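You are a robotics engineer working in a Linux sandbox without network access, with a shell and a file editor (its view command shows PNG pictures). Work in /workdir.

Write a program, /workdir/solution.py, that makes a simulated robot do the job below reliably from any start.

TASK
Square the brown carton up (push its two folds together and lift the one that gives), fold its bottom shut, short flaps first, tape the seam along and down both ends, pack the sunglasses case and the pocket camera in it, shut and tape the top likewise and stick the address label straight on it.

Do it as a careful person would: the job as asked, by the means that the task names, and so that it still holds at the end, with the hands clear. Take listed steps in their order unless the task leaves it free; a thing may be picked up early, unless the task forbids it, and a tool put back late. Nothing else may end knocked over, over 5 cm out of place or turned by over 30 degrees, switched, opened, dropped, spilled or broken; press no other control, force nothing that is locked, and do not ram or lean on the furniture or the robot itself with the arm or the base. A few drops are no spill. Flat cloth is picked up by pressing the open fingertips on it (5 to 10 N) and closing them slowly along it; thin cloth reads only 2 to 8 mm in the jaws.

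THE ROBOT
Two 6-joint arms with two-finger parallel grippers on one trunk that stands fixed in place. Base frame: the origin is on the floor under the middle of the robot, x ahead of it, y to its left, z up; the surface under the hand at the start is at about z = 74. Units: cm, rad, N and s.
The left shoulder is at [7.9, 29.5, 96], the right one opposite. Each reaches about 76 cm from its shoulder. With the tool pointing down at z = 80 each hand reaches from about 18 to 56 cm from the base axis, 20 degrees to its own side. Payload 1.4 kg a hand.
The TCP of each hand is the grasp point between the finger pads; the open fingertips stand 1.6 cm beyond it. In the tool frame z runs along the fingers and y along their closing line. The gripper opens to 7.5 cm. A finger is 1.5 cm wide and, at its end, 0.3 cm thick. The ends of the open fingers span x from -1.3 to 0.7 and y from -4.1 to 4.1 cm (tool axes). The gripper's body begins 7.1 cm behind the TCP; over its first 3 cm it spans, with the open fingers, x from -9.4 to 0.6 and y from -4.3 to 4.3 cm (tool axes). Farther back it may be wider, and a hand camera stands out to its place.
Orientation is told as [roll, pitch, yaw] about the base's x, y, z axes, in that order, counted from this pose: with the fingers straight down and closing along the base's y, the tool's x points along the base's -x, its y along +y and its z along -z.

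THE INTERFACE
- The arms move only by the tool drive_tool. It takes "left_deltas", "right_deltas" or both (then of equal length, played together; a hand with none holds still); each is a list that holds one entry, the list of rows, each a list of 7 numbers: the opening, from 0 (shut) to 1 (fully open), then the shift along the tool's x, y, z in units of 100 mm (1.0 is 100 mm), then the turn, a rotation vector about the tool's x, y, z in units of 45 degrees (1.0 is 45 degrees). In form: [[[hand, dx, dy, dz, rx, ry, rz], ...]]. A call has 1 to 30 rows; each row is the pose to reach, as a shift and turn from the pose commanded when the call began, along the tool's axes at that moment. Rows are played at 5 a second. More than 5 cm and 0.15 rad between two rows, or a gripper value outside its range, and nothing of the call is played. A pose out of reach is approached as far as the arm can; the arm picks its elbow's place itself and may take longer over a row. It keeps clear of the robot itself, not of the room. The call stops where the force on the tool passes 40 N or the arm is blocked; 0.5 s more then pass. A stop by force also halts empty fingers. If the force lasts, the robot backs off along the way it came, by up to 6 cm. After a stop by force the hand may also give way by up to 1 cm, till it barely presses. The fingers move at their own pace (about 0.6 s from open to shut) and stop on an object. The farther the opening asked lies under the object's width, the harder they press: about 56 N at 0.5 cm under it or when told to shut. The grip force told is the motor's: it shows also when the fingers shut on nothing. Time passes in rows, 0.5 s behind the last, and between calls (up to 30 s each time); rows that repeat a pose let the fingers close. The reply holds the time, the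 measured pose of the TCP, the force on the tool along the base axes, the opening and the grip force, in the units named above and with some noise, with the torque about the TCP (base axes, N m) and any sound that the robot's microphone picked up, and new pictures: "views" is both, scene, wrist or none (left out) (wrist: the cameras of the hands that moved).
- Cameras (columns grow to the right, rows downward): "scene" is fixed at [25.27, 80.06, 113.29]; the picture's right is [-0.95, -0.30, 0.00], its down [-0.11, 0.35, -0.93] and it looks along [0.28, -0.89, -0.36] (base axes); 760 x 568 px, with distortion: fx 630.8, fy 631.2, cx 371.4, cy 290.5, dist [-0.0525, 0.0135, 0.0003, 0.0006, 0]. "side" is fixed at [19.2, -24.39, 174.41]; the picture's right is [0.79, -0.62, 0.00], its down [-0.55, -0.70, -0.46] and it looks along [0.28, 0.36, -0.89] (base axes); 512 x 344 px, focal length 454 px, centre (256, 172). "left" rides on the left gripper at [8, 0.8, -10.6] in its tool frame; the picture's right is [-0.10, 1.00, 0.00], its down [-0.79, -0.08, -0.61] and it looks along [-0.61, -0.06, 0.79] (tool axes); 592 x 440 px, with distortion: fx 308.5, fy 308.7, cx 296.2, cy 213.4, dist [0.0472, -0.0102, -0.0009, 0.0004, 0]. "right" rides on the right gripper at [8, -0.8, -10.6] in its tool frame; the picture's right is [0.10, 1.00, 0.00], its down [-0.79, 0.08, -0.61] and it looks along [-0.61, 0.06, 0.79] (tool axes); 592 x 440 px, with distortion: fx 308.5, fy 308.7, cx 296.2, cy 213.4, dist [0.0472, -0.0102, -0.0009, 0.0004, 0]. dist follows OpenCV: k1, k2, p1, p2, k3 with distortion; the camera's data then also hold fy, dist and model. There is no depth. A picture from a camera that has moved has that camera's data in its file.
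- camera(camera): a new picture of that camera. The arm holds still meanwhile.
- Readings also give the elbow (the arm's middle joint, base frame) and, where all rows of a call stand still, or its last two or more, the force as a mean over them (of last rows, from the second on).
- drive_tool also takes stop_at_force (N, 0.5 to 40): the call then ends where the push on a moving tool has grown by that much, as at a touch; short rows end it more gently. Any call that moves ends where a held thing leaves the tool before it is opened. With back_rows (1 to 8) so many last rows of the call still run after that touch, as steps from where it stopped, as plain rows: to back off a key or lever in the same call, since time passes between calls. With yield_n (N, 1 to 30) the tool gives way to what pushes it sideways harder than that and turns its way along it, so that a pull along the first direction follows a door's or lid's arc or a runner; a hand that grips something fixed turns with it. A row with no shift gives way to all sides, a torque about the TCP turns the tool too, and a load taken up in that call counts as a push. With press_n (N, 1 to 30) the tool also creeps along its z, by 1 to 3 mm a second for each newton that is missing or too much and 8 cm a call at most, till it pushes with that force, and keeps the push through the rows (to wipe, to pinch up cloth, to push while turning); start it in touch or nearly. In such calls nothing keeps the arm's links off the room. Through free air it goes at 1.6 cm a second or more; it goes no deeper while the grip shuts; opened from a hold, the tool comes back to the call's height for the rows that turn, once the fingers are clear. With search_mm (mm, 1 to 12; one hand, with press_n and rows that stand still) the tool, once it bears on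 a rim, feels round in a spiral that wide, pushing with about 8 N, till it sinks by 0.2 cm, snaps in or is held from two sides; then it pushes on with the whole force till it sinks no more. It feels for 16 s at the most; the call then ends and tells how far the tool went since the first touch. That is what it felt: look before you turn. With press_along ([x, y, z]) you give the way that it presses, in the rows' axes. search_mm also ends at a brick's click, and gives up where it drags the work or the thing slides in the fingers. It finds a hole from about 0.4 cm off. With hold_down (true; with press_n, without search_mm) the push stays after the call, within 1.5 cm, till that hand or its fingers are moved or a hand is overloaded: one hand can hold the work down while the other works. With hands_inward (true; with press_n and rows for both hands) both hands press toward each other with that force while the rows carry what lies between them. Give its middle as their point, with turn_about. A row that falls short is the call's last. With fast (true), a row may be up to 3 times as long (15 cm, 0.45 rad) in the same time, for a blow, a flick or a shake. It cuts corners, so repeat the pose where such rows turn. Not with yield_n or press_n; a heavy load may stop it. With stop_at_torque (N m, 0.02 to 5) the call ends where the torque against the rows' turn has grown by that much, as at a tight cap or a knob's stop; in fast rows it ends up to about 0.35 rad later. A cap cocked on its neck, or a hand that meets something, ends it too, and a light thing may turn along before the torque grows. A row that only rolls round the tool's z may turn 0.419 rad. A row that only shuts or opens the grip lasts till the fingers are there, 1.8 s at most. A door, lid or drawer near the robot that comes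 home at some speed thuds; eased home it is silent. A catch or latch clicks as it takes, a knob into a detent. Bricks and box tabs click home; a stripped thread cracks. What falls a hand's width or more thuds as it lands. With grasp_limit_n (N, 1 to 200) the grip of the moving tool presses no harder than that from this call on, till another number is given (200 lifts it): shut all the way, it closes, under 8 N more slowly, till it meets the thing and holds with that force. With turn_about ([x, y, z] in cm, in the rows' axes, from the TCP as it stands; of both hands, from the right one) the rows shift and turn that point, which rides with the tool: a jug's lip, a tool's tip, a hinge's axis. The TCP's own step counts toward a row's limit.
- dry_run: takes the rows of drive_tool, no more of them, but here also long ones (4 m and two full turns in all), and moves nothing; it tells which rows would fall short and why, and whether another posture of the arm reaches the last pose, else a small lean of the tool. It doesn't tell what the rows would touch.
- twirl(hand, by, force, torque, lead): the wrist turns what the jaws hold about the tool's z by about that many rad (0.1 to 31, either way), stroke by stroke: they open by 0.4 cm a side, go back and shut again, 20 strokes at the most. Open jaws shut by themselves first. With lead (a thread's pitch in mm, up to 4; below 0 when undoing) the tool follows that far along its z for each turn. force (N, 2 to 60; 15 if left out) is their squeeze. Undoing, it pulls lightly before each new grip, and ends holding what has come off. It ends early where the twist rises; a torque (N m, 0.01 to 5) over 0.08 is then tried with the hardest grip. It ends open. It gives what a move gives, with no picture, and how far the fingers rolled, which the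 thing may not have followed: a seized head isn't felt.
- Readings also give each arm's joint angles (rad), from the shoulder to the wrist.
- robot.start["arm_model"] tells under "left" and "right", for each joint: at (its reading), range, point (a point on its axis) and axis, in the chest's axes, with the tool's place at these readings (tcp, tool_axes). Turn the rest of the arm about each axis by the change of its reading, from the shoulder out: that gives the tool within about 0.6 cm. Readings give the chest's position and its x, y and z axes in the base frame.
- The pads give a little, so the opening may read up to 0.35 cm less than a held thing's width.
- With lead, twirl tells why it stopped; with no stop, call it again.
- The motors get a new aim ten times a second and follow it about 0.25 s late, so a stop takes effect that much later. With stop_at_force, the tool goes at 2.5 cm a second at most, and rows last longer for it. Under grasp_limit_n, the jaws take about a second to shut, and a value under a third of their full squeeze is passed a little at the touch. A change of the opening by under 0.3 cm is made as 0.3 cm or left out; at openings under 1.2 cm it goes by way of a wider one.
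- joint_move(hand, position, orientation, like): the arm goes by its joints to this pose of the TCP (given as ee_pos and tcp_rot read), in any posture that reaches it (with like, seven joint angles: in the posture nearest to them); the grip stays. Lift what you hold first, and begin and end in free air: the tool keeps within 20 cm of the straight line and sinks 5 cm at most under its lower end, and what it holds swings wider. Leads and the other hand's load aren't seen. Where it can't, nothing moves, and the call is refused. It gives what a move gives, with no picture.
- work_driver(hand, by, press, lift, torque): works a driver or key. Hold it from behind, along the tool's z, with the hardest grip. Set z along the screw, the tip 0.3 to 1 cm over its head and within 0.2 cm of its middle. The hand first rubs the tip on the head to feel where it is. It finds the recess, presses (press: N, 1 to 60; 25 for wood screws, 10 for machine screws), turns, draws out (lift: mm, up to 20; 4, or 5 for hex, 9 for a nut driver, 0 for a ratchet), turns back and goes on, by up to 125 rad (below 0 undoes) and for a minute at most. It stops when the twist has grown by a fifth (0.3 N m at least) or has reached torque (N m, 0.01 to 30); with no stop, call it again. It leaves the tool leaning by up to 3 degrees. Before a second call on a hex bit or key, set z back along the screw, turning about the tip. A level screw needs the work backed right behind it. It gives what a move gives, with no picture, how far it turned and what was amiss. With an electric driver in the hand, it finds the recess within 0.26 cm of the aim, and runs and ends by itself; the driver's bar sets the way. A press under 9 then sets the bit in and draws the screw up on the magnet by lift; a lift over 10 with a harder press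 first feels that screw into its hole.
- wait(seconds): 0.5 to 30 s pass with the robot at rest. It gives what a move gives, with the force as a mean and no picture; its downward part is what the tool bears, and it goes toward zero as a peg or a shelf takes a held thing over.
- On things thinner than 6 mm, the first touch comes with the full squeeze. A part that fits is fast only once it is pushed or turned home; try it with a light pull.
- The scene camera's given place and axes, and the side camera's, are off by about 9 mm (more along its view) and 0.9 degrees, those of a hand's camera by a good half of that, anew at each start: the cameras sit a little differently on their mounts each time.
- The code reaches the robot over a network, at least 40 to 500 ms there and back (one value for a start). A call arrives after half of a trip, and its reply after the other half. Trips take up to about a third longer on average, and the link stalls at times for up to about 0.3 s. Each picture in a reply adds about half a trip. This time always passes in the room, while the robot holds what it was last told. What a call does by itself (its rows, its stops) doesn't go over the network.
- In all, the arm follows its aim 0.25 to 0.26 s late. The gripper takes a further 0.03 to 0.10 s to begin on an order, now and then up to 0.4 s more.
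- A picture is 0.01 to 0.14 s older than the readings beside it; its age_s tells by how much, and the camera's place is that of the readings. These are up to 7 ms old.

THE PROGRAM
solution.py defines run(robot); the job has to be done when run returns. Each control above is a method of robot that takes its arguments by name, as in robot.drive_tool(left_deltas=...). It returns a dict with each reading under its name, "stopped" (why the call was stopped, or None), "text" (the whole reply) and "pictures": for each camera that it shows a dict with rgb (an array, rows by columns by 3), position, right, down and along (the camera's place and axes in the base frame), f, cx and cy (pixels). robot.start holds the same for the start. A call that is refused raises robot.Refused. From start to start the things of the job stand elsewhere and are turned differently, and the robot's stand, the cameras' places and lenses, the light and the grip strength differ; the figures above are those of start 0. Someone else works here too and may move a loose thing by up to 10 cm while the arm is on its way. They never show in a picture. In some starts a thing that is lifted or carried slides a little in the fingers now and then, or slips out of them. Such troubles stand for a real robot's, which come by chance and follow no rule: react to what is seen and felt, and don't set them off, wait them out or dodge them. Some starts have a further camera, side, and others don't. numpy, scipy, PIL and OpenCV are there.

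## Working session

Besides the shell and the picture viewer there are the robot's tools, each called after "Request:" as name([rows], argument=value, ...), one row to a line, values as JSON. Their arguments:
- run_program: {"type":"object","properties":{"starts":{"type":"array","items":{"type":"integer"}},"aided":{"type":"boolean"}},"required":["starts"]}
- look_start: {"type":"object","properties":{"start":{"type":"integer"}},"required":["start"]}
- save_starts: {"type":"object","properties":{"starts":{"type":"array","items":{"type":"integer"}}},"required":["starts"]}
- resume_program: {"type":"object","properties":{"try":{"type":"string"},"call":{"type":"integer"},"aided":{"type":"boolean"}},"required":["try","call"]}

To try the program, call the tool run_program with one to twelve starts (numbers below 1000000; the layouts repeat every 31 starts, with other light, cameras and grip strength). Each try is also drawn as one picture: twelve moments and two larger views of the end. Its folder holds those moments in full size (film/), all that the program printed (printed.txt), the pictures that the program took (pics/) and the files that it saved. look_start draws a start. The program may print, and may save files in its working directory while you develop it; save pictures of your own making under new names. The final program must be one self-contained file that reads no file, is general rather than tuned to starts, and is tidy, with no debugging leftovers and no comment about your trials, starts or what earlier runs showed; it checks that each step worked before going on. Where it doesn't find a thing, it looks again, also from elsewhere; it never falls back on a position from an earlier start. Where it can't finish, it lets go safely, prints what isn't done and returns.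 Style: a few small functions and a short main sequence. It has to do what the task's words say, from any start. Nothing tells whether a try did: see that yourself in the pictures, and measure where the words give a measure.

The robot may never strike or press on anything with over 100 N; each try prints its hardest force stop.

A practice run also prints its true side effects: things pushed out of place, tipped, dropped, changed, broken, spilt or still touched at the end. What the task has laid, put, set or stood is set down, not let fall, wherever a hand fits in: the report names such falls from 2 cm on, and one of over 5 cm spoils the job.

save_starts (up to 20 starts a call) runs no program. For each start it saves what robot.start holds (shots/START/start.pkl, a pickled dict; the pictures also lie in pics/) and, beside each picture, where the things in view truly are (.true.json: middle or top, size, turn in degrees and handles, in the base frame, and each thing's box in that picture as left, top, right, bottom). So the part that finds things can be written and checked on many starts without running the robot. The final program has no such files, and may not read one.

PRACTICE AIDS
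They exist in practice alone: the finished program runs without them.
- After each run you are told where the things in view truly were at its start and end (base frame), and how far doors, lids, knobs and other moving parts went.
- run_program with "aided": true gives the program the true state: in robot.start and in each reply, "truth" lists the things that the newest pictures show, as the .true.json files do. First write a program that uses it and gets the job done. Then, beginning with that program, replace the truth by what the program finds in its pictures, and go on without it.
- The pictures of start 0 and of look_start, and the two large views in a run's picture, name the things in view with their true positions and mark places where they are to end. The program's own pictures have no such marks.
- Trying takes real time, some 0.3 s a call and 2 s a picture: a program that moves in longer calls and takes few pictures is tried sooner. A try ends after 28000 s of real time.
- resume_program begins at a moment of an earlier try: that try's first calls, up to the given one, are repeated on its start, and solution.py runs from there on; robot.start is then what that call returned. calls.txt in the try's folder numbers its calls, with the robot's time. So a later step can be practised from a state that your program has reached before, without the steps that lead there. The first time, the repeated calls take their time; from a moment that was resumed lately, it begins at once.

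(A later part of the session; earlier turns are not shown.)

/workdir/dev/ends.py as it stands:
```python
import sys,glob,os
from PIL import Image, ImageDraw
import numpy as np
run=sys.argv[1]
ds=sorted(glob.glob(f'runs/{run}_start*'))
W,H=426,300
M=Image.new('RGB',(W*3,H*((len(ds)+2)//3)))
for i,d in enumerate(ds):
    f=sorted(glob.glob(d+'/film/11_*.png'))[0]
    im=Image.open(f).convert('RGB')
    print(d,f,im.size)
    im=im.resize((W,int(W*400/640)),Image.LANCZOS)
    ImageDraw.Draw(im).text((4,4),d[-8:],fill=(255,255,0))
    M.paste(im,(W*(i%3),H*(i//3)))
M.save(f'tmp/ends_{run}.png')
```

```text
truly, parts that move: brown carton back bottom flap turns from 90 (shut) to 0 (open) degrees: 0 at the start, -5 to 90.3 on the way, 90 at the end; brown carton front bottom flap turns from 90 (shut) to 0 (open) degrees: 0 at the start, 0 to 90.3 on the way, 90 at the end; brown carton left bottom flap turns from 90 (shut) to 0 (open) degrees: 0 at the start, 0 to 146.6 on the way, 89.7 at the end; brown carton right bottom flap turns from 90 (shut) to 0 (open) degrees: -0 at the start, -0 to 147.2 on the way, 89.7 at the end; brown carton back wall turns from 90 (shut) to 0 (open) degrees: 178 at the start, 45 to 178 on the way, 90.4 at the end; brown carton left wall turns from 90 (shut) to 0 (open) degrees: 2 at the start, 2 to 135 on the way, 89.6 at the end; brown carton right wall turns from 90 (shut) to 0 (open) degrees: 2 at the start, 2 to 135 on the way, 89.6 at the end; brown carton back top flap turns from 90 (shut) to 0 (open) degrees: 0 at the start, 0 to 90.3 on the way, 90.2 at the end
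The carton is packed, taped and labelled.

start 264: the program ran to its end; ended at 1731 s after 975 calls; force stops 0; side effects: none; picture: runs/098_start264/film.png
truly, at the start (base frame, cm): brown carton middle [47.0, 10.2, 74.2], turned -90.0 degrees; sunglasses case middle [36.1, -36.8, 77.1], turned -12.0 degrees; brown carton inside top [42.5, 10.2, 81.3], turned -90.0 degrees; pocket camera middle [34.4, -44.9, 76.9], turned -12.0 degrees; address label middle [38.5, -25.3, 82.7], turned -12.0 degrees; brown carton back bottom flap middle [38.4, -3.8, 75.1], turned to 0.0 degrees (shut 90.0, open 0.0); brown carton front bottom flap middle [38.4, 10.2, 74.2], turned to 0.0 degrees (shut 90.0, open 0.0); label feeder middle [39.0, -22.7, 78.9], turned -12.0 degrees; brown carton left bottom flap middle [38.8, 13.2, 74.8], turned to 0.0 degrees (shut 90.0, open 0.0); brown carton right bottom flap middle [38.8, -6.8, 74.4], turned to -0.0 degrees (shut 90.0, open 0.0); brown carton back wall middle [47.0, -3.8, 75.1], turned to 178.0 degrees (shut 90.0, open 0.0); brown carton left wall middle [47.0, 13.2, 74.8], turned to 2.0 degrees (shut 90.0, open 0.0); lost property board middle [37.0, -32.4, 74.6], turned -12.0 degrees; brown carton back top flap middle [55.6, -3.8, 75.1], turned to 0.0 degrees (shut 90.0, open 0.0); brown carton front top flap middle [55.6, 10.2, 74.2], turned to 0.0 degrees (shut 90.0, open 0.0); brown carton left top flap middle [55.2, 13.2, 74.8], turned to 0.0 degrees (shut 90.0, open 0.0)
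truly, at the end (base frame, cm): brown carton middle [44.0, -4.1, 79.2], turned -130.0 degrees; sunglasses case middle [36.0, 3.8, 76.6], turned -132.0 degrees; brown carton inside top [38.6, 0.5, 74.8], turned -130.0 degrees; pocket camera middle [41.9, -1.0, 76.4], turned -132.0 degrees; address label middle [40.5, -0.8, 84.5], turned -39.0 degrees; brown carton right top flap middle [34.3, -4.5, 83.9], turned to 90.0 degrees (shut 90.0, open 0.0); brown carton back top flap middle [35.8, 2.9, 84.3], turned to 90.2 degrees (shut 90.0, open 0.0); brown carton right wall middle [32.0, -7.2, 79.2], turned to 90.0 degrees (shut 90.0, open 0.0); brown carton back wall middle [33.1, 5.2, 79.2], turned to 90.0 degrees (shut 90.0, open 0.0); brown carton left top flap middle [42.8, 5.6, 83.9], turned to 90.0 degrees (shut 90.0, open 0.0); brown carton front top flap middle [41.3, -1.8, 84.3], turned to 90.3 degrees (shut 90.0, open 0.0); label feeder middle [39.0, -22.7, 78.9], turned -12.0 degrees; brown carton left wall middle [45.1, 8.3, 79.2], turned to 90.0 degrees (shut 90.0, open 0.0); brown carton back bottom flap middle [35.8, 2.9, 74.2], turned to 90.0 degrees (shut 90.0, open 0.0); lost property board middle [37.0, -32.4, 74.6], turned -12.0 degrees; brown carton left bottom flap middle [42.8, 5.6, 74.5], turned to 89.7 degrees (shut 90.0, open 0.0)
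truly, parts that move: brown carton back bottom flap turns from 90 (shut) to 0 (open) degrees: 0 at the start, -5.4 to 90.3 on the way, 90 at the end; brown carton front bottom flap turns from 90 (shut) to 0 (open) degrees: 0 at the start, 0 to 90.4 on the way, 90 at the end; brown carton left bottom flap turns from 90 (shut) to 0 (open) degrees: 0 at the start, 0 to 147.5 on the way, 89.7 at the end; brown carton right bottom flap turns from 90 (shut) to 0 (open) degrees: -0 at the start, -0 to 148.5 on the way, 89.7 at the end; brown carton back wall turns from 90 (shut) to 0 (open) degrees: 178 at the start, 45 to 178 on the way, 90 at the end; brown carton left wall turns from 90 (shut) to 0 (open) degrees: 2 at the start, 2 to 135 on the way, 90 at the end; brown carton back top flap turns from 90 (shut) to 0 (open) degrees: 0 at the start, -0.5 to 90.3 on the way, 90.2 at the end; brown carton front top flap turns from 90 (shut) to 0 (open) degrees: 0 at the start, -2.8 to 90.3 on the way, 90.3 at the end
The carton is packed, taped and labelled.
```

```bash
cd /workdir && cmp solution.py tmp/solution_098.py && wc -l solution.py && python3 dev/ends.py 098; cat dev/unfold.py; ls runs | grep ^098
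```

```text
2084 solution.py
runs/098_start258 runs/098_start258/film/11_991s.png (640, 400)
runs/098_start259 runs/098_start259/film/11_1569s.png (640, 400)
runs/098_start260 runs/098_start260/film/11_1810s.png (640, 400)
runs/098_start261 runs/098_start261/film/11_1522s.png (640, 400)
runs/098_start262 runs/098_start262/film/11_2166s.png (640, 400)
runs/098_start263 runs/098_start263/film/11_1593s.png (640, 400)
runs/098_start264 runs/098_start264/film/11_1731s.png (640, 400)
runs/098_start302 runs/098_start302/film/11_1582s.png (640, 400)
runs/098_start315 runs/098_start315/film/11_1560s.png (640, 400)
runs/098_start341 runs/098_start341/film/11_1928s.png (640, 400)
runs/098_start372 runs/098_start372/film/11_1732s.png (640, 400)
runs/098_start403 runs/098_start403/film/11_1656s.png (640, 400)
"""Unfolded views (near wall | top | far wall) after each taping."""
import sys,glob,os,json
sys.path.insert(0,'/workdir')
import importlib.util
spec=importlib.util.spec_from_file_location('S','/workdir/tmp/solution_083.py');S=importlib.util.module_from_spec(spec);spec.loader.exec_module(S)
from PIL import Image, ImageDraw
import numpy as np, cv2
from multiprocessing import Pool
class H:
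    grey=None; errors=None; mount=S.Frame(S.ZERO,np.eye(3))
    def camera(self,r,e): return r
def load(f,h):
    p=json.load(open(f[:-4]+'.json')); p['rgb']=np.array(Image.open(f).convert('RGB')); return S.View(h,p)
PX=7
def patch(view,box,o,u,v,w,h):
    a,b=np.meshgrid((np.arange(int(w*PX))+.5)/PX,(np.arange(int(h*PX))+.5)/PX)
    pts=box.p+(np.array(o)+a[...,None]*np.array(u)+b[...,None]*np.array(v))@box.R.T
    px=view.project(pts).astype(np.float32)
    im=cv2.remap(view.rgb,px[...,0],px[...,1],cv2.INTER_CUBIC).astype(float)
    return (im*np.array([190,150,100])/np.percentile(im.reshape(-1,3),60,axis=0)).clip(0,255).astype(np.uint8)
def pose(view,foot):
    g=S.level(40,6,S.TABLE+S.HIGH+foot,-42)
    box,shape,share=S.locate(S.carton_parts,g,[view],16,range(-30,31,6),[(0,90,90,90,90)],(1,1,1,1,1))
    def scene(n): return [S.block('card',box.child(S.nudge(n)),(-7.35,7.35),(-10.35,10.35),(-10.1-foot,0.35))]
    view.maps['card']=np.maximum(view.likeness('card'),view.likeness('tape'))
    n,sh=S.fit(scene,np.zeros(6),(1,1,1,3,3,3),[view])
    return box.child(S.nudge(n))
def one(d):
    fs=sorted(glob.glob(d+'/pics/*_right.png')+glob.glob(d+'/pics/*_left.png'),key=lambda f:int(os.path.basename(f).split('_')[0]))
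    num=[int(os.path.basename(f).split('_')[0]) for f in fs]
    hs={'left':H(),'right':H()}
    for s in hs: load([f for f in fs if s in f][1],hs[s])
    ks=[k for k in range(2,len(fs)-2) if 'left' in fs[k] and num[k]-num[k-1]>40 and 'right' in fs[k-1] and num[k-1]-num[k-2]>5 and 'right' in fs[k+1]]
    rows=[]
    for k,foot in zip(ks,(7,.35)):
        L,R=load(fs[k],hs['left']),load(fs[k+1],hs['right'])
        br=pose(R,foot)
        rows.append(np.hstack([patch(R,br,(-7.35,-10.35,-10.45),(0,0,1),(1,0,0),10.8,14.7),patch(R,br,(-7.35,-10.35,.35),(0,1,0),(1,0,0),20.7,14.7)]))
    return np.hstack([rows[0],np.zeros((rows[0].shape[0],4,3),np.uint8),rows[1]]),[num[k] for k in ks]
if __name__=='__main__':
    run=sys.argv[1]
    ds=sorted(glob.glob(f'runs/{run}_start*'))
    out=Pool(4).map(one,ds)
    h,w=out[0][0].shape[:2]
    M=Image.new('RGB',((w+14)*3,(h+16)*((len(ds)+2)//3)))
    for i,(d,(im,ks)) in enumerate(zip(ds,out)):
        M.paste(Image.fromarray(im),((w+14)*(i%3),(h+16)*(i//3)+14))
        ImageDraw.Draw(M).text(((w+14)*(i%3),(h+16)*(i//3)+2),d[-8:]+' '+str(ks))
    M.save(f'tmp/unfold_{run}.png')
098_start258
098_start259
098_start260
098_start261
098_start262
098_start263
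098_start264
098_start302
098_start315
098_start341
098_start372
098_start403
```

```bash
cd /workdir && cat src/c_steps.py
```

```text
# ---------------------------------------------------------------- making up the carton

def rest_way(hand, swing=-40, lean=22):
    """Where a hand waits: swung in, with its camera on the work, or swung out of the other's way."""
    azimuth = swing * hand.side
    return Way(shoulder(hand.side) + turn(Z, azimuth) @ vec(22, 0, 2 + 0.4 * lean), tool(azimuth, lean), WIDE)


def resting(hand):
    return norm(hand.way.p - rest_way(hand).p) < 1


def above(hand, way, height):
    """A way raised to a height, and leaning out or in as far as the arm's reach needs there."""
    way = way.shifted(max(0, height - way.p[2]) * Z).pushing(ZERO)
    axis = turn(Z, hand.joints(way)[0][0]) @ -Y
    options = [(way._replace(R=turn(axis, angle) @ way.R),) for angle in sorted(range(-40, 70, 5), key=abs)]
    return easiest(options, lambda raised: hand.ease([raised]))[0]


def withdraw(job, *hands, height=103):
    job.rig.move({hand: above(hand, hand.way, height) for hand in hands}, grasp_limit_n=FULL_GRIP)
    job.rig.travel({hand: rest_way(hand) for hand in job.rig.hands if hand in hands or hand.aside})
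    for hand in job.rig.hands:
        hand.aside = False


def reach_over(job, plans):
    """Travel to ways over the work, a resting hand making room."""
    for hand in job.rig.hands:
        hand.aside = hand not in plans and (hand.aside or resting(hand))
    job.rig.travel({**plans, **{hand: rest_way(hand, 15) for hand in job.rig.hands if hand.aside}})


def approach(job, goals, height=103):
    """Bring hands over their goals and down to them."""
    reach_over(job, {hand: above(hand, way, height) for hand, way in goals.items()})
    job.rig.move(goals, hold=1, steer=0.8)


def get_clear(job):
    """Take the hands off whatever they touch or pinch, and back to where they rest."""
    busy = [hand for hand in job.rig.hands if not resting(hand)]
    for hand in busy:
        hand.back_off(ZERO)
        hand.set_jaws(min(hand.opening + 2.5, WIDE))
    for hand in busy:
        if hand.p[2] < 99:
            hand.back_off(2 * Z - 2 * hand.R[:, 2])
    if busy:
        withdraw(job, *busy)


def attempt(job, step, *arguments):
    """Do a step. Where it goes wrong, get clear and begin it anew, with a new look."""
    for tries_left in range(5, -1, -1):
        try:
            return step(job, *arguments)
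        except Trouble as trouble:
            print(f"{step.__name__}: {trouble}")
            job.note("TROUBLE")
            for _ in range(2):
                with contextlib.suppress(Trouble):
                    get_clear(job)
            if not tries_left:
                raise


def fold_way(hand, flat, x, lean, out, inset=0.0, higher=0.0):
    """The jaws so far open that, with the outer fingertip on the table, the inner one is level with a fold's crease."""
    fold, height = (LONG / 2, 0.42) if hand.side > 0 else (-LONG / 2 - SHORT, 0.6 + higher)
    spread = height / (sind(lean) * cosd(out))
    p = flat.at(x, fold + hand.side * (spread / 2 * cosd(lean) - inset), height / 2 + 0.15)
    return Way(p, flat.R @ turn(Y, -out) @ turn(X, -hand.side * lean) @ DOWN, spread - 0.6)


def fold_path(angle):
    """How far the right fingertip has gone with its fold when the carton is open by an angle."""
    return 13.3 * vec(0, 1 - cosd(angle), max(0, sind(angle) - 0.035))


def fold_ways(job, flat, higher=0.0):
    """Places on the two folds for the hands, and how easily they get there, clear of what stands beside the carton."""
    def ease(hand, way):
        high = way.shifted(flat.R @ fold_path(60)) if hand.side < 0 else way
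        overshoot = 3.5 if hand.side > 0 else 0    # to push hard, the arm is sent well beyond where it is
        return min(hand.ease([way.shifted(0.9 * hand.side * flat.R[:, 1]), high], job.blocks()), clearance(hand.balls(way), [DECK]) - overshoot)
    postures = {job.rig.left: ((19, 10), (14, 10), (19, 0)), job.rig.right: ((19, 10), (19, 0))}
    ways = {hand: easiest([(fold_way(hand, flat, 0, lean, out, higher=higher),) for lean, out in options], functools.partial(ease, hand))[0]
            for hand, options in postures.items()}
    return ways, min(itertools.starmap(ease, ways.items()))


def make_room(job):
    """Slide the flat carton, if need be, to where both hands get at its folds."""
    flat = job.carton

    def ease(place):
        return min(fold_ways(job, place)[1], job.room_around(place.moved(y=-SHORT / 2), (HIGH / 2 + FLAP, (LONG + SHORT) / 2)) / 0.6,
                   (place.p[0] - job.edge - 6 - 17 * abs(sind(place.yaw))) / 2, (25 - abs(place.yaw)) / 10)

    def pressing(hand, x, out):
        return [fold_way(hand, place, x, 19, out, 5).shifted(0.7 * Z) for place in (flat, goal)]
    angles = vec(flat.yaw, flat.yaw / 2, 0, -8, 8) - flat.yaw
    shifts = sorted(itertools.product(range(-14, 5, 2), range(-7, 8), angles), key=lambda shift: norm(vec(*shift) / (1, 1, 4)))
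    goal, = easiest([(Frame(flat.p + (dx, dy, 0), flat.R).turned(angle),) for dx, dy, angle in shifts], ease)
    job.note("room", ease(flat), ease(goal), goal.p - flat.p, goal.yaw - flat.yaw)
    if ease(goal) < ease(flat) + 0.4:
        return
    paths = {hand: easiest([(pressing(hand, x, out),) for x in (0, -3) for out in (10, 0, 20, 30)], hand.ease)[0] for hand in job.rig.hands}
    approach(job, {hand: start.shifted(2.5 * Z) for hand, (start, _) in paths.items()}, 92)
    for k in (0, 1, 1):
        job.rig.move({hand: path[k].pushing(-5 * Z) for hand, path in paths.items()}, step=0.7, hold=2, steer=0.8 * k)
    job.rig.move({hand: end.shifted(2.5 * Z) for hand, (_, end) in paths.items()}, step=1.5)
    withdraw(job, *job.rig.hands)
    job.carton = goal
    job.find_lying([2])


def meet_folds(job, higher):
    """Come down beside the folds and slide in against them. Tells the ways there, unless a finger has landed on something."""
    rig, tube = job.rig, job.carton
    across, ways = tube.R[:, 1], fold_ways(job, tube, higher)[0]
    approach(job, {hand: way.shifted(1.1 * hand.side * across + 2.5 * Z) for hand, way in ways.items()}, 92)
    for gap, inward in ((1.1, 0), (0, 4)):
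        rig.move({hand: way.shifted(gap * hand.side * across).pushing(-4 * Z - inward * hand.side * across) for hand, way in ways.items()}, step=0.5, hold=2)
        job.note("meet")
    apart = norm(rig.left.p - rig.right.p) - norm(ways[rig.left].p - ways[rig.right].p)
    if abs(apart) < 1.5 and all(hand.p[2] < way.p[2] + 0.55 for hand, way in ways.items()):
        for hand, way in ways.items():
            hand.touches_at(way.p[2])
        return [way._replace(p=hand.p) for hand, way in ways.items()]


def open_fold(job, low, fold, force):
    """Push the folds together and lift the right one. If it does not give, lower it again. Tells whether the finger slid off."""
    rig, left, right = job.rig, job.rig.left, job.rig.right

    def push(angle, newtons):
        """Tells how much nearer the fingertips are than on the flat carton."""
        top = fold.shifted(job.carton.R @ fold_path(angle))
        line = newtons * unit(top.p - low.p)
        rig.move({left: low.pushing(line * (1, 1, 0) - 4 * Z), right: top.pushing(-line)}, step=0.7, hold=1)
        job.note("push", angle, newtons, norm(low.p - fold.p) - norm(left.p - right.p))
        return norm(low.p - fold.p) - norm(left.p - right.p)
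    for angle, newtons, least, most in [(0, 9, -1, 2.5), (10, 14, -1, 3), (10, force, -1, 4), (20, force, -1, 4), (28, 19, -1, 4), (40, 11, 1.5, 4), (52, 7, 2, 7)]:
        nearer = push(angle, newtons)
        if nearer < least and not MOCK:
            push(10, 3)
        if not least < nearer < most and not MOCK:
            break
    right.back_off(-(0.5 + 0.5 * (right.p[2] - TABLE)) * job.carton.R[:, 1])
    job.note("let go")
    return nearer >= most


def foot_way(job, tube, lean):
    """The left fingertips at the foot of the left wall, leaning away from it, and how easily they get there."""
    def ease(way):
        return job.rig.left.ease([way, way.shifted(lean / 25 * tube.R[:, 1])], job.blocks())
    way, = easiest([(Way(tube.at(0, LONG / 2 + 0.4, 0.4), tube.R @ turn(Y, -out) @ turn(X, -lean) @ DOWN, 0),) for out in (10, 0, 20)], ease)
    return way, ease(way)


def corner_way(tube, angle, spread=4.5):
    """The right jaws astride the opened carton's upper right edge."""
    lean = np.interp(angle, (20, 60), (19, 31))
    corner = vec(0, -LONG / 2 - BOARD - SHORT * cosd(angle), 2 * BOARD + SHORT * sind(angle))
    lower_tip = corner + spread * sind(lean) * vec(0, np.tan(np.radians(min(lean, 90 - angle))), -1)
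    return Way(tube.at(*lower_tip + spread / 2 * turn(X, lean) @ Y), tube.R @ turn(Y, -12) @ turn(X, lean) @ DOWN, spread)


def crease_walls(job):
    """Slide the opened carton away from the tape gun and bend its walls past square, so that they spring back to it."""
    rig, left, right, tube = job.rig, job.rig.left, job.rig.right, job.carton
    across, sliding_at = tube.R[:, 1], max(55, job.opened + 8)

    def ease(slide):
        return min(foot_way(job, tube.moved(y=-slide), 48)[1], right.ease([corner_way(tube.moved(y=-slide), angle) for angle in (90, 110, 135)]))

    def squeeze(angle, slide, lean):
        foot, corner = foot_way(job, tube.moved(y=-slide), lean)[0], corner_way(tube.moved(y=-slide), angle)
        diagonal = tube.R @ vec(0, LONG + SHORT * cosd(angle), -SHORT * sind(angle))
        push = diagonal * min(5 + 3 * (angle - job.opened), 50) / (LONG * SHORT * sind(angle))
        return {left: foot.shifted(-0.15 * (angle < 40) * Z).pushing(-push * (1, 1, 0)), right: corner.pushing(push)}
    slide, = easiest([(slide,) for slide in range(13)], ease)
    lean = 19 if slide else 48
    start = {hand: way.pushing(ZERO).shifted(1.5 * hand.side * across) for hand, way in squeeze(job.opened, 0, lean).items()}
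    approach(job, {hand: way.shifted(3 * Z) for hand, way in start.items()}, 96)
    rig.move({left: start[left], right: start[right].shifted(0.5 * Z)}, step=1)
    steps = [(angle, 0, lean) for angle in np.arange(job.opened, sliding_at, 10)]
    steps += [(sliding_at, slide * k / 3, 6) for k in range(4) if slide]    # upright, the fingertips do not dig into the table
    for step in steps + [(angle, slide, 48) for angle in np.linspace(sliding_at, 104, 6)]:
        rig.settle(squeeze(*step), within=0.8, tries=2, firmly=True, step=1)
        job.note("crease", *step)
        expect(left.p[2] < TABLE + 1.4 and norm(right.miss(firmly=True)) < 4 or MOCK, "the fingers slid off the carton's edges")
    job.carton, left.bias, right.bias = tube.moved(y=-slide), ZERO, ZERO
    right.move(right.way.pushing(2 * across - 12 * Z), hold=1)
    job.note("steep")
    left.move(above(left, foot_way(job, job.carton, 25)[0].shifted(10 * across), TABLE + 15))
    job.note("left gone")
    right.move(*(corner_way(job.carton, angle).pushing(-10 * Z) for angle in (120, 135)), step=0.7)
    rig.call("wait", seconds=20)
    job.note("pressed")
    right.move(*(corner_way(job.carton, angle).pushing(-force * Z) for angle, force in ((115, 3), (95, 0))), step=1)
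    job.note("released")


def square_up(job):
    angles, higher = (2, 14, 28, 42, 58, 74, 90), 0.0
    job.find_lying(angles)
    for force in (23, 25, 27, 29, 30, 30):
        if job.opened > 8:
            crease_walls(job)
        else:
            make_room(job)
            if ways := meet_folds(job, higher):
                higher += -0.1 if open_fold(job, *ways, force) else 0.06
        job.rig.move({hand: hand.way.pushing(ZERO).shifted(4 * Z + hand.side * job.carton.R[:, 1]) for hand in job.rig.hands}, step=1)
        withdraw(job, *job.rig.hands)
        job.opened = 90
        job.find_lying(angles)
        if job.opened > 80:
            return
    raise Trouble("the carton did not open")


def flap_grip(spot, lean, along=0.0, tilt=90.0):
    """The far long flap of an upright carton (tilt 90), or the upper one of a lying carton (0), in the jaws."""
    R = spot.R @ turn(Y, tilt - 90)
    return Way(spot.p + R @ vec(SHORT / 2 + BOARD / 2, along, HIGH / 2 + FLAP - 3), R @ tool(90, lean))


def stand_up(job, spot, foot):
    """Take the lying carton by its upper flap and stand it on a spot. foot: its lower end's length."""
    hand, tube = job.rig.right, job.find_lying([job.opened], foot)
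    middle = tube.moved(0, -SHORT * cosd(job.opened), SHORT * (sind(job.opened) - 0.5) + BOARD)

    def path(lean, along, first):
        ways = [flap_grip(middle, lean, along, 0)._replace(R=flap_grip(middle, lean, along, first).R)]
        for tilt in np.linspace(first, 90, 5):
            share = (tilt - first) / (90 - first)
            x, y, _ = middle.p + share * (spot.p - middle.p)
            z = TABLE + (HIGH / 2 + foot) * sind(tilt) + (SHORT / 2 + BOARD) * cosd(tilt) + 2 * min(1, 4 * share)
            ways.append(flap_grip(level(x, y, z, tube.yaw + share * (spot.yaw - tube.yaw)), lean, along, tilt))
        ways[1] = ways[1]._replace(p=ways[0].p + 3.5 * Z)
        return [ways[0].shifted(-5 * ways[0].R[:, 2])] + ways
    options = [(lean, along, first) for first in (15, 25, 35) for lean in (40, 30, 50, 60) for along in (0, -3, 3)]
    before, start, lifted, *ways = path(*easiest(options, lambda *option: hand.ease(path(*option))))
    approach(job, {hand: before.jaws(5.5)})
    hand.move(start, step=2, hold=1)
    job.note("at flap")
    hand.move(start.jaws(1.8), lifted.jaws(0), step=1, hold=3, grasp_limit_n=25)
    job.note("pinched")
    expect(hand.holds(BOARD, 0.25), "the flap is not in the jaws")
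    hand.move(*ways, step=2.5, hold=1, steer=0.8)
    job.note("upright")
    hand.move(ways[-1].shifted(-2.3 * Z), step=1, hold=1)
    hand.set_jaws(3)
    hand.move(hand.way.shifted(-5 * hand.way.R[:, 2]))
    withdraw(job, hand)
    job.carton = spot.moved(z=foot + HIGH)
    job.find_upright()


def bend_flap(job, k, angle):
    """Pinch the left, right, far or near flap and bend it in by an angle, which breaks its crease."""
    box, end = job.find_upright(), (1, -1, -1, 1)[k]
    frame, half = (box, LONG / 2) if k < 2 else (box.turned(90), SHORT / 2)

    def way(bent, reach, lean, out):
        return Way(frame.at(0, end * half) + frame.R @ turn(X, end * bent) @ vec(-1.5, 0, reach), frame.R @ turn(X, end * lean) @ tool(0, out))

    def path(out):
        bends = [(bent, 4.5, bent) for bent in (*np.linspace(27, angle, 4), angle - 27)]
        return [way(*place, out) for place in ((0, 10, 22), (0, 4.5, 15), (12, 4.5, 15), *bends, (angle - 29, 11, angle - 29))]
    options = [(hand, out) for out in (28, 20, 36, 10) for hand in job.rig.hands[::-end if k < 2 else -1]]
    hand, out = easiest(options, lambda hand, out: hand.ease(path(out), job.blocks()))
    over, down, pinch, *bend, back, free = path(out)
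    approach(job, {hand: over.jaws(4.5)})
    hand.move(down, step=2, hold=1)
    hand.move(pinch.jaws(0), hold=3, grasp_limit_n=20)
    job.note("pinched", hand.name, out, hand.ease(path(out), job.blocks()))
    expect(hand.holds(0.5, 0.4), "the flap is not in the jaws")
    hand.move(*bend, hold=1)
    job.note("bent")
    hand.move(back)
    hand.set_jaws(3)
    hand.move(free)
    withdraw(job, hand)
    job.flaps[k] = angle - 34


def on_flap(hinge, inward, angle, reach, force, gap=0.6):
    """The point on the outer face of a flap that is folded by an angle, and a push against it there."""
    along, outward = cosd(angle) * Z + sind(angle) * inward, sind(angle) * Z - cosd(angle) * inward
    return hinge + reach * along + gap * outward, -force * outward


def fold_short_flaps(job):
    """Bend them in between the long flaps, which keeps the carton square, and press them down till they stay."""
    job.find_upright()
    for k in (0, 1):
        if job.flaps[k] < 15:
            bend_flap(job, k, 62)
    rig, box = job.rig, job.find_upright()

    def ways(angle, reach, force, gap=0.6, lean=None):
        plans = {}
        for hand in rig.hands:
            p, push = on_flap(box.at(0, hand.side * LONG / 2), -hand.side * box.R[:, 1], angle, reach, force, gap)
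            plans[hand] = Way(p, box.R @ tool(-90 * hand.side, lean or 48 - angle / 10), 4.5, push)
        return plans
    approach(job, ways(10, 5.5, 0, 3.5))
    for angle in range(20, 131, 10):
        rig.move(ways(angle, np.interp(angle, (40, 100), (5.5, 4.8)), np.interp(angle, (25, 60, 130), (0, 2.5, 3.5))), step=1, steer=0.5, firmly=True)
        job.note("flaps")
    rig.move(ways(140, 4.8, 6), step=1)
    rig.call("wait", seconds=30)
    job.note("pressed")
    for plans in (ways(100, 4.8, 0, lean=34), ways(45, 4.8, 0, 2, 34), ways(10, 9, 0, 2, 34)):
        rig.move(plans, step=1.5)
    withdraw(job, *rig.hands)
    job.flaps[:2] = 86
    job.find_upright()
    expect(job.flaps[:2].min() > 70, "the short flaps did not stay down")


def drag_to(job, spot, near_enough=1.5):
    """Slide the open carton to a spot by one of its long flaps."""
    hand, box = job.rig.right, job.find_upright()
    goal = spot.moved(z=box.p[2] - TABLE)
    if box.near(goal, near_enough, 7):
        return

    def path(back, lean):
        start, end = (flap_grip(frame.moved(-back, 0, -HIGH / 2), lean, -2) for frame in (box, goal))
        return [start.shifted(5 * Z), start, end.shifted(0.2 * Z), end.shifted(5 * Z)]
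    options = itertools.product((0, SHORT + BOARD), (35, 45, 55, 25, 15))
    over, start, end, free = path(*easiest(options, lambda *option: hand.ease(path(*option))))
    approach(job, {hand: over.jaws(5)})
    hand.move(start, step=2, hold=1)
    hand.set_jaws(0, grasp_limit_n=20)
    expect(hand.holds(0.5, 0.4), "the flap is not in the jaws")
    hand.move(end, step=2, hold=1)
    hand.set_jaws(3.5)
    hand.move(free)
    withdraw(job, hand)
    job.carton = goal
    expect(job.find_upright().near(goal, 3, 10), "the carton did not get to its place")


def seam_gapes(view, box):
    """Whether the carton's dark inside shows between the long flaps."""
    light = sample(view.light, view.project(np.array([box.at(x, y) for x in np.arange(-3.5, 3.6, 0.25) for y in np.arange(-2, 6.1, 0.5)])))
    return np.mean(light < np.percentile(light, 70) - 1) > 0.07


def look_along_seam(job):
    """From the seam's line, the right hand sees best where it runs and how the long flaps stand. Tells the view."""
    hand, box = job.rig.right, job.carton
    reach_over(job, {hand: above(hand, Way(box.at(0, -12, 16), box.R @ tool(90, 30), WIDE), 0)})
    view, = take_views(job.rig, [hand])
    angles, slack = ((5, 52), CARTON_SLACK) if seam_gapes(view, box) else ((90,), (4, 1, 1, 1, 1))
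    shapes = [(0, 88, 88, *pair) for pair in itertools.product(angles, repeat=2)]
    box, shape, share = locate(carton_parts, box, [view], 4, (-8, -4, 0, 4, 8), shapes, slack)
    job.seen("seam", box, shape, share, [view], carton_parts)
    expect(share > 0.45, "the carton is not where it stood")
    job.carton, job.flaps[2:] = box, shape[3:]
    return view


def fold_long_flaps(job):
    """Bend each by itself, so that they give alike, and press them down together."""
    drag_to(job, job.tape_spot)
    for k in (2, 3):
        if job.flaps[k] < 36:
            bend_flap(job, k, 43)
    rig, box = job.rig, job.find_upright()
    axes = {rig.left: box.R @ tool(0, 50), rig.right: box.R @ tool(125, 50, -20)}

    def ways(angle, reach, force, gap=0.6):
        plans = {}
        for hand in rig.hands:
            hinge = box.at(-hand.side * SHORT / 2, hand.side * np.interp(angle, (68, 92), (0, 1.5)), BOARD / 2)
            p, push = on_flap(hinge, hand.side * box.R[:, 0], angle, reach, force, gap)
            plans[hand] = Way(p, axes[hand], 0, push)
        return plans
    approach(job, ways(0, 5.5, 0, 3.5))
    for angle in range(0, 85, 7):
        rig.settle(ways(angle, 5.5, 0.28 * min(angle, 11 + 0.28 * angle)), within=0.3, tries=4, firmly=True, step=1)
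        job.note("flaps", angle, rig.left.bias, rig.right.bias)
    rig.move(ways(92, 5.5, 11), step=1)
    rig.call("wait", seconds=30)
    job.note("pressed")
    for plans in (ways(70, 5.5, 2), ways(50, 6, 0, 1), ways(40, 8, 0, 3)):
        rig.move(plans, step=1.5)
    withdraw(job, *rig.hands)
    job.flaps[2:] = 53
    job.find_upright()
    look_along_seam(job)
    withdraw(job, rig.right)
    expect(job.flaps[2:].min() > 36, "the long flaps sprang open again")


def on_short_wall(hand, middle, R, force=0.0, gap=0.0):
    inward = -hand.side * middle.R[:, 1]
    return Way(middle.p - (LONG / 2 + BOARD + gap) * inward, R, 0, force * inward)


def carry_between(job, places, axes, force):
    """Clamp the carton's short walls between two fingertips and take the point midway through the places."""
    rig, gap = job.rig, 0.0

    def held(k, **options):
        return {hand: on_short_wall(hand, places[k], axes[hand][k], **options) for hand in rig.hands}
    approach(job, held(0, gap=2.8))
    for _ in range(2):
        rig.move(held(0, force=force, gap=gap), step=1, hold=2)
        gap += (norm(rig.left.p - rig.right.p) - norm(rig.left.way.p - rig.right.way.p)) / 2
        job.note("held", gap)
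    expect(abs(gap - 0.4) < 1.2, "the carton is not between the fingertips")
    for k in range(1, len(places)):
        rig.move(held(k, force=force, gap=gap), step=1.2, hold=1, steer=0.4)
        job.note("carried")
    rig.move(held(-1, gap=2.8), step=1)
    withdraw(job, *rig.hands)


def slide_carton(job, spot):
    """Slide the shut carton to a spot, between both hands."""
    start, blocks = job.find_upright().moved(z=-HIGH / 2), job.blocks()
    places = [level(x, y, start.p[2], yaw) for x, y, yaw in np.linspace((*start.p[:2], start.yaw), (*spot.p[:2], spot.yaw), 5)]

    def ease(hand, R):
        balls = np.vstack([hand.balls(on_short_wall(hand, place, R, gap=2.8)) for place in places])
        behind_tips = clearance(balls[balls[:, 3] > 0.9], blocks)
        at_carton = min(hand.ease([on_short_wall(hand, place, R, gap=gap) for gap in (1.5, 2.8)], [(place, CARTON)]) for place in places[::4])
        return min(at_carton, behind_tips / 3.5, clearance(balls, blocks) / 1.5)
    postures = [*itertools.product((60, 75, 90, 105), (35, 45, 55)), *itertools.product((60, 45, 30), (25, 35, 45))]
    axes = {hand: [easiest([(hand, tool(-azimuth * hand.side, lean, roll)) for azimuth, lean in postures for roll in range(-90, 91, 30)], ease)[1]] * len(places)
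            for hand in job.rig.hands}
    carry_between(job, places, axes, 3)
    job.carton = places[-1].moved(z=HIGH / 2)
    expect(job.find_upright().near(places[-1], 5, 12), "the carton did not get to its place")


def lay_on_side(job):
    """Lift the carton by its near side, so that it swings over, and lay it down with its open end toward the robot."""
    start, hands = job.find_upright().moved(-4.5, 0, -HIGH / 2 - 1), job.rig.hands
    shares, heights = (0, 0.2, 0.45, 0.75, 1, 1, 1), TABLE + vec(start.p[2] - TABLE, 13.5, 16, 18, 18.5, 14.5, 11.6)

    def plan(dx, dy):
        end = job.spot.at(dx, dy)
        places = [level(*(start.p + share * (end - start.p))[:2], z, (1 - share) * start.yaw) for share, z in zip(shares, heights)]

        def rolled(hand, lean):
            return [turn(Y, 60 * share - lean) @ turn(X, -45 * hand.side) @ DOWN for share in shares]

        def ease(hand, axes):
            return hand.ease([on_short_wall(hand, place, R, gap=2.8) for place, R in zip(places, axes)], job.blocks())
        axes = {hand: easiest([(rolled(hand, lean),) for lean in (50, 60, 40, 68)], lambda axes: ease(hand, axes))[0] for hand in hands}
        return places, axes, min(ease(hand, axes[hand]) for hand in hands)
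    places, axes, _ = easiest((plan(dx, dy) for dy in (3, 0, 7, 11) for dx in (7, 4, 1)), lambda places, axes, ease: ease)
    carry_between(job, places, axes, 7)
    job.carton, job.flaps = level(*(places[-1].p + X)[:2], TABLE, 0), np.zeros(4)
    job.find_lying([90], 0.5)
```

View /workdir/tmp/ends_098.png

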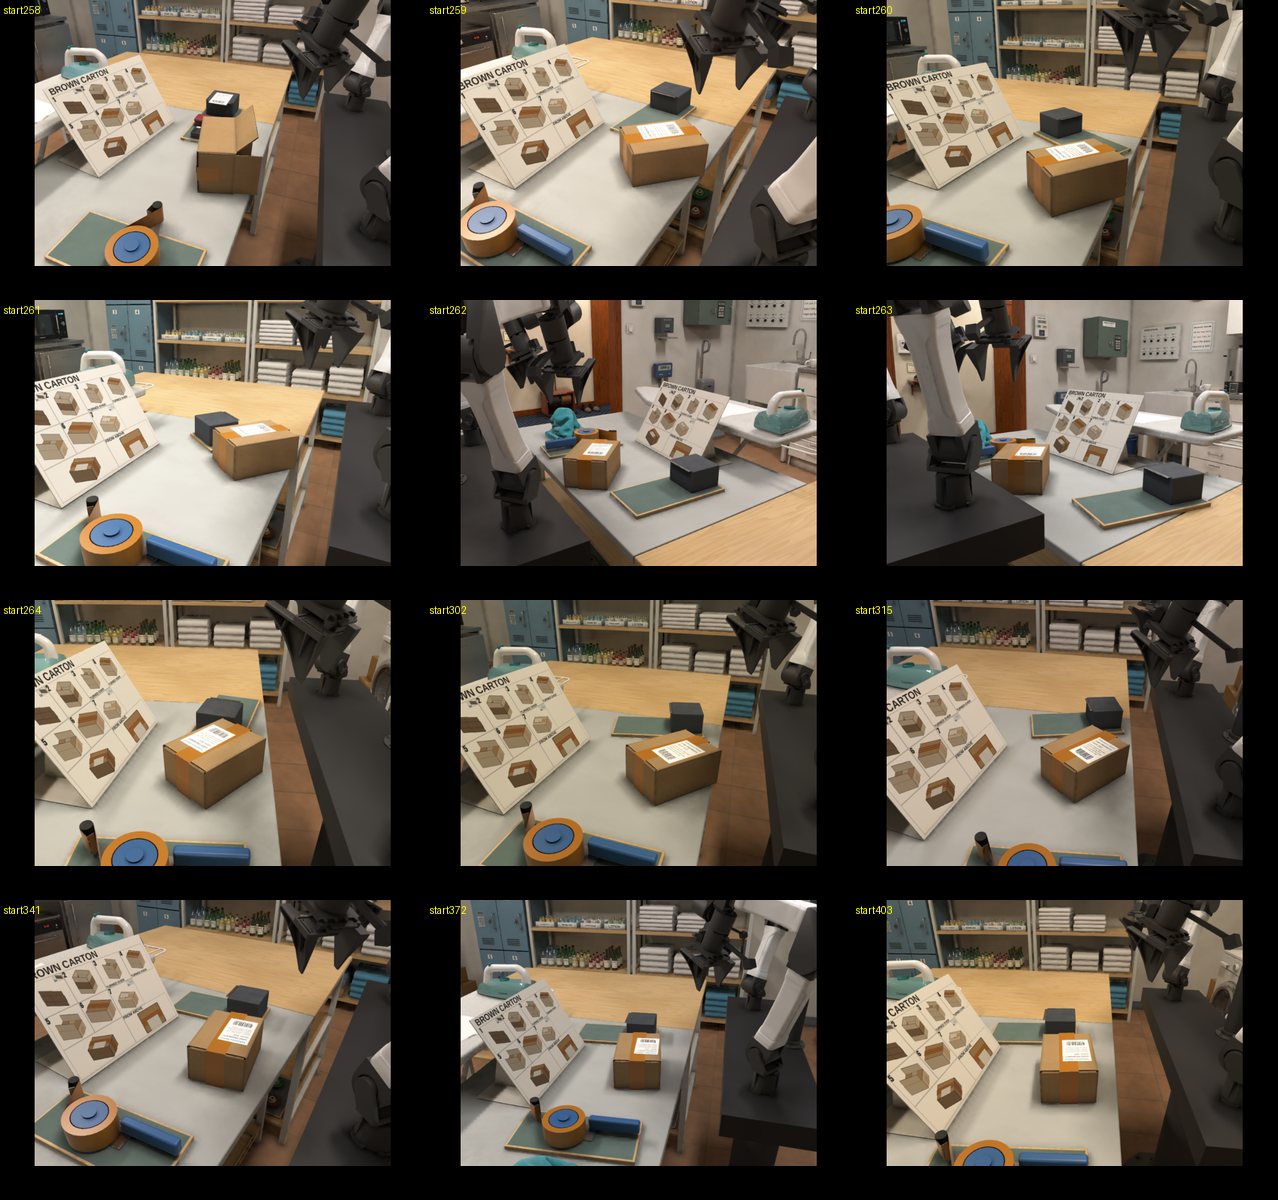

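```bash
cd /workdir && cat runs/098_start258/printed.txt; ls runs/098_start258/pics | grep png | tail -40 | tr '\n' ' '; cat dev/pm; cat src/g_main.py
```

```text
stand_up: the flap is not in the jaws
stand_up: the flap is not in the jaws
stand_up: the flap is not in the jaws
stand_up: the flap is not in the jaws
stand_up: the flap is not in the jaws
stand_up: the flap is not in the jaws
Not done: fill carton, shut top, tape top, stick label
282_left.png 283_right.png 287_left.png 304_left.png 305_right.png 308_left.png 358_left.png 359_right.png 362_right.png 367_left.png 372_left.png 385_left.png 389_left.png 390_right.png 393_right.png 397_left.png 401_left.png 413_right.png 444_right.png 497_left.png 498_right.png 501_right.png 505_left.png 506_right.png 510_left.png 524_left.png 525_right.png 528_left.png 545_left.png 546_right.png 560_left.png 561_right.png 576_left.png 577_right.png 592_left.png 593_right.png 607_left.png 608_right.png 623_left.png 624_right.png #!/usr/bin/env python3
# pm run scale cols from to  -> tmp/m.png montage of a run's own pictures
import sys,glob,re,cv2,numpy as np
run=sorted(glob.glob(f'/workdir/runs/{sys.argv[1]}*'))[-1]; sc=float(sys.argv[2]); cols=int(sys.argv[3])
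fs=sorted(glob.glob(run+'/pics/*.png'),key=lambda f:int(re.search(r'/(\d+)_[a-z]+\.png',f)[1]))
sel=[]
for a in sys.argv[4:]:
    lo,hi=(a.split('-')*2)[:2] if '-' in a else (a,a)
    sel+=[f for f in fs if int(lo)<=int(re.search(r'/(\d+)_[a-z]+\.png',f)[1])<=int(hi)]
ims=[]
for f in sel:
    im=cv2.resize(cv2.imread(f),(int(592*sc),int(440*sc)),interpolation=cv2.INTER_AREA); cv2.putText(im,f.split('/')[-1][:-4],(3,14),0,0.5,(0,0,255),2); ims.append(im)
while len(ims)%cols: ims.append(0*ims[0])
cv2.imwrite('/workdir/tmp/m.png',np.vstack([np.hstack(ims[i:i+cols]) for i in range(0,len(ims),cols)])); print(len(sel))


# ---------------------------------------------------------------- the job

def open_carton(job):
    attempt(job, survey)
    attempt(job, square_up)


def fold_flaps(job):
    attempt(job, fold_short_flaps)
    attempt(job, fold_long_flaps)


def shut_bottom(job):
    attempt(job, stand_up, job.spot, FLAP)
    fold_flaps(job)


def tape_bottom(job):
    attempt(job, turn_gun)
    attempt(job, tape_seam)


def fill_carton(job):
    attempt(job, slide_carton, job.spot.moved(4, 2))
    attempt(job, lay_on_side)
    attempt(job, stand_up, job.spot, 0.5)
    attempt(job, drag_to, packing_spot(job))
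    attempt(job, pack_case)
    attempt(job, pack_camera)


def shut_top(job):
    attempt(job, drag_to, job.spot, 3)
    fold_flaps(job)


def tape_top(job):
    attempt(job, tape_seam)
    attempt(job, return_gun)


def stick_label(job):
    attempt(job, make_way_for_label)
    attempt(job, place_label)
    attempt(job, press_label)


def run(robot):
    job = Job(robot)
    stages = [open_carton, shut_bottom, tape_bottom, fill_carton, shut_top, tape_top, stick_label]
    for k, stage in enumerate(stages):
        try:
            stage(job)
        except Trouble:
            print("Not done:", ", ".join(left.__name__.replace("_", " ") for left in stages[k:]))
            return
    print("The carton is packed, taped and labelled.")
```

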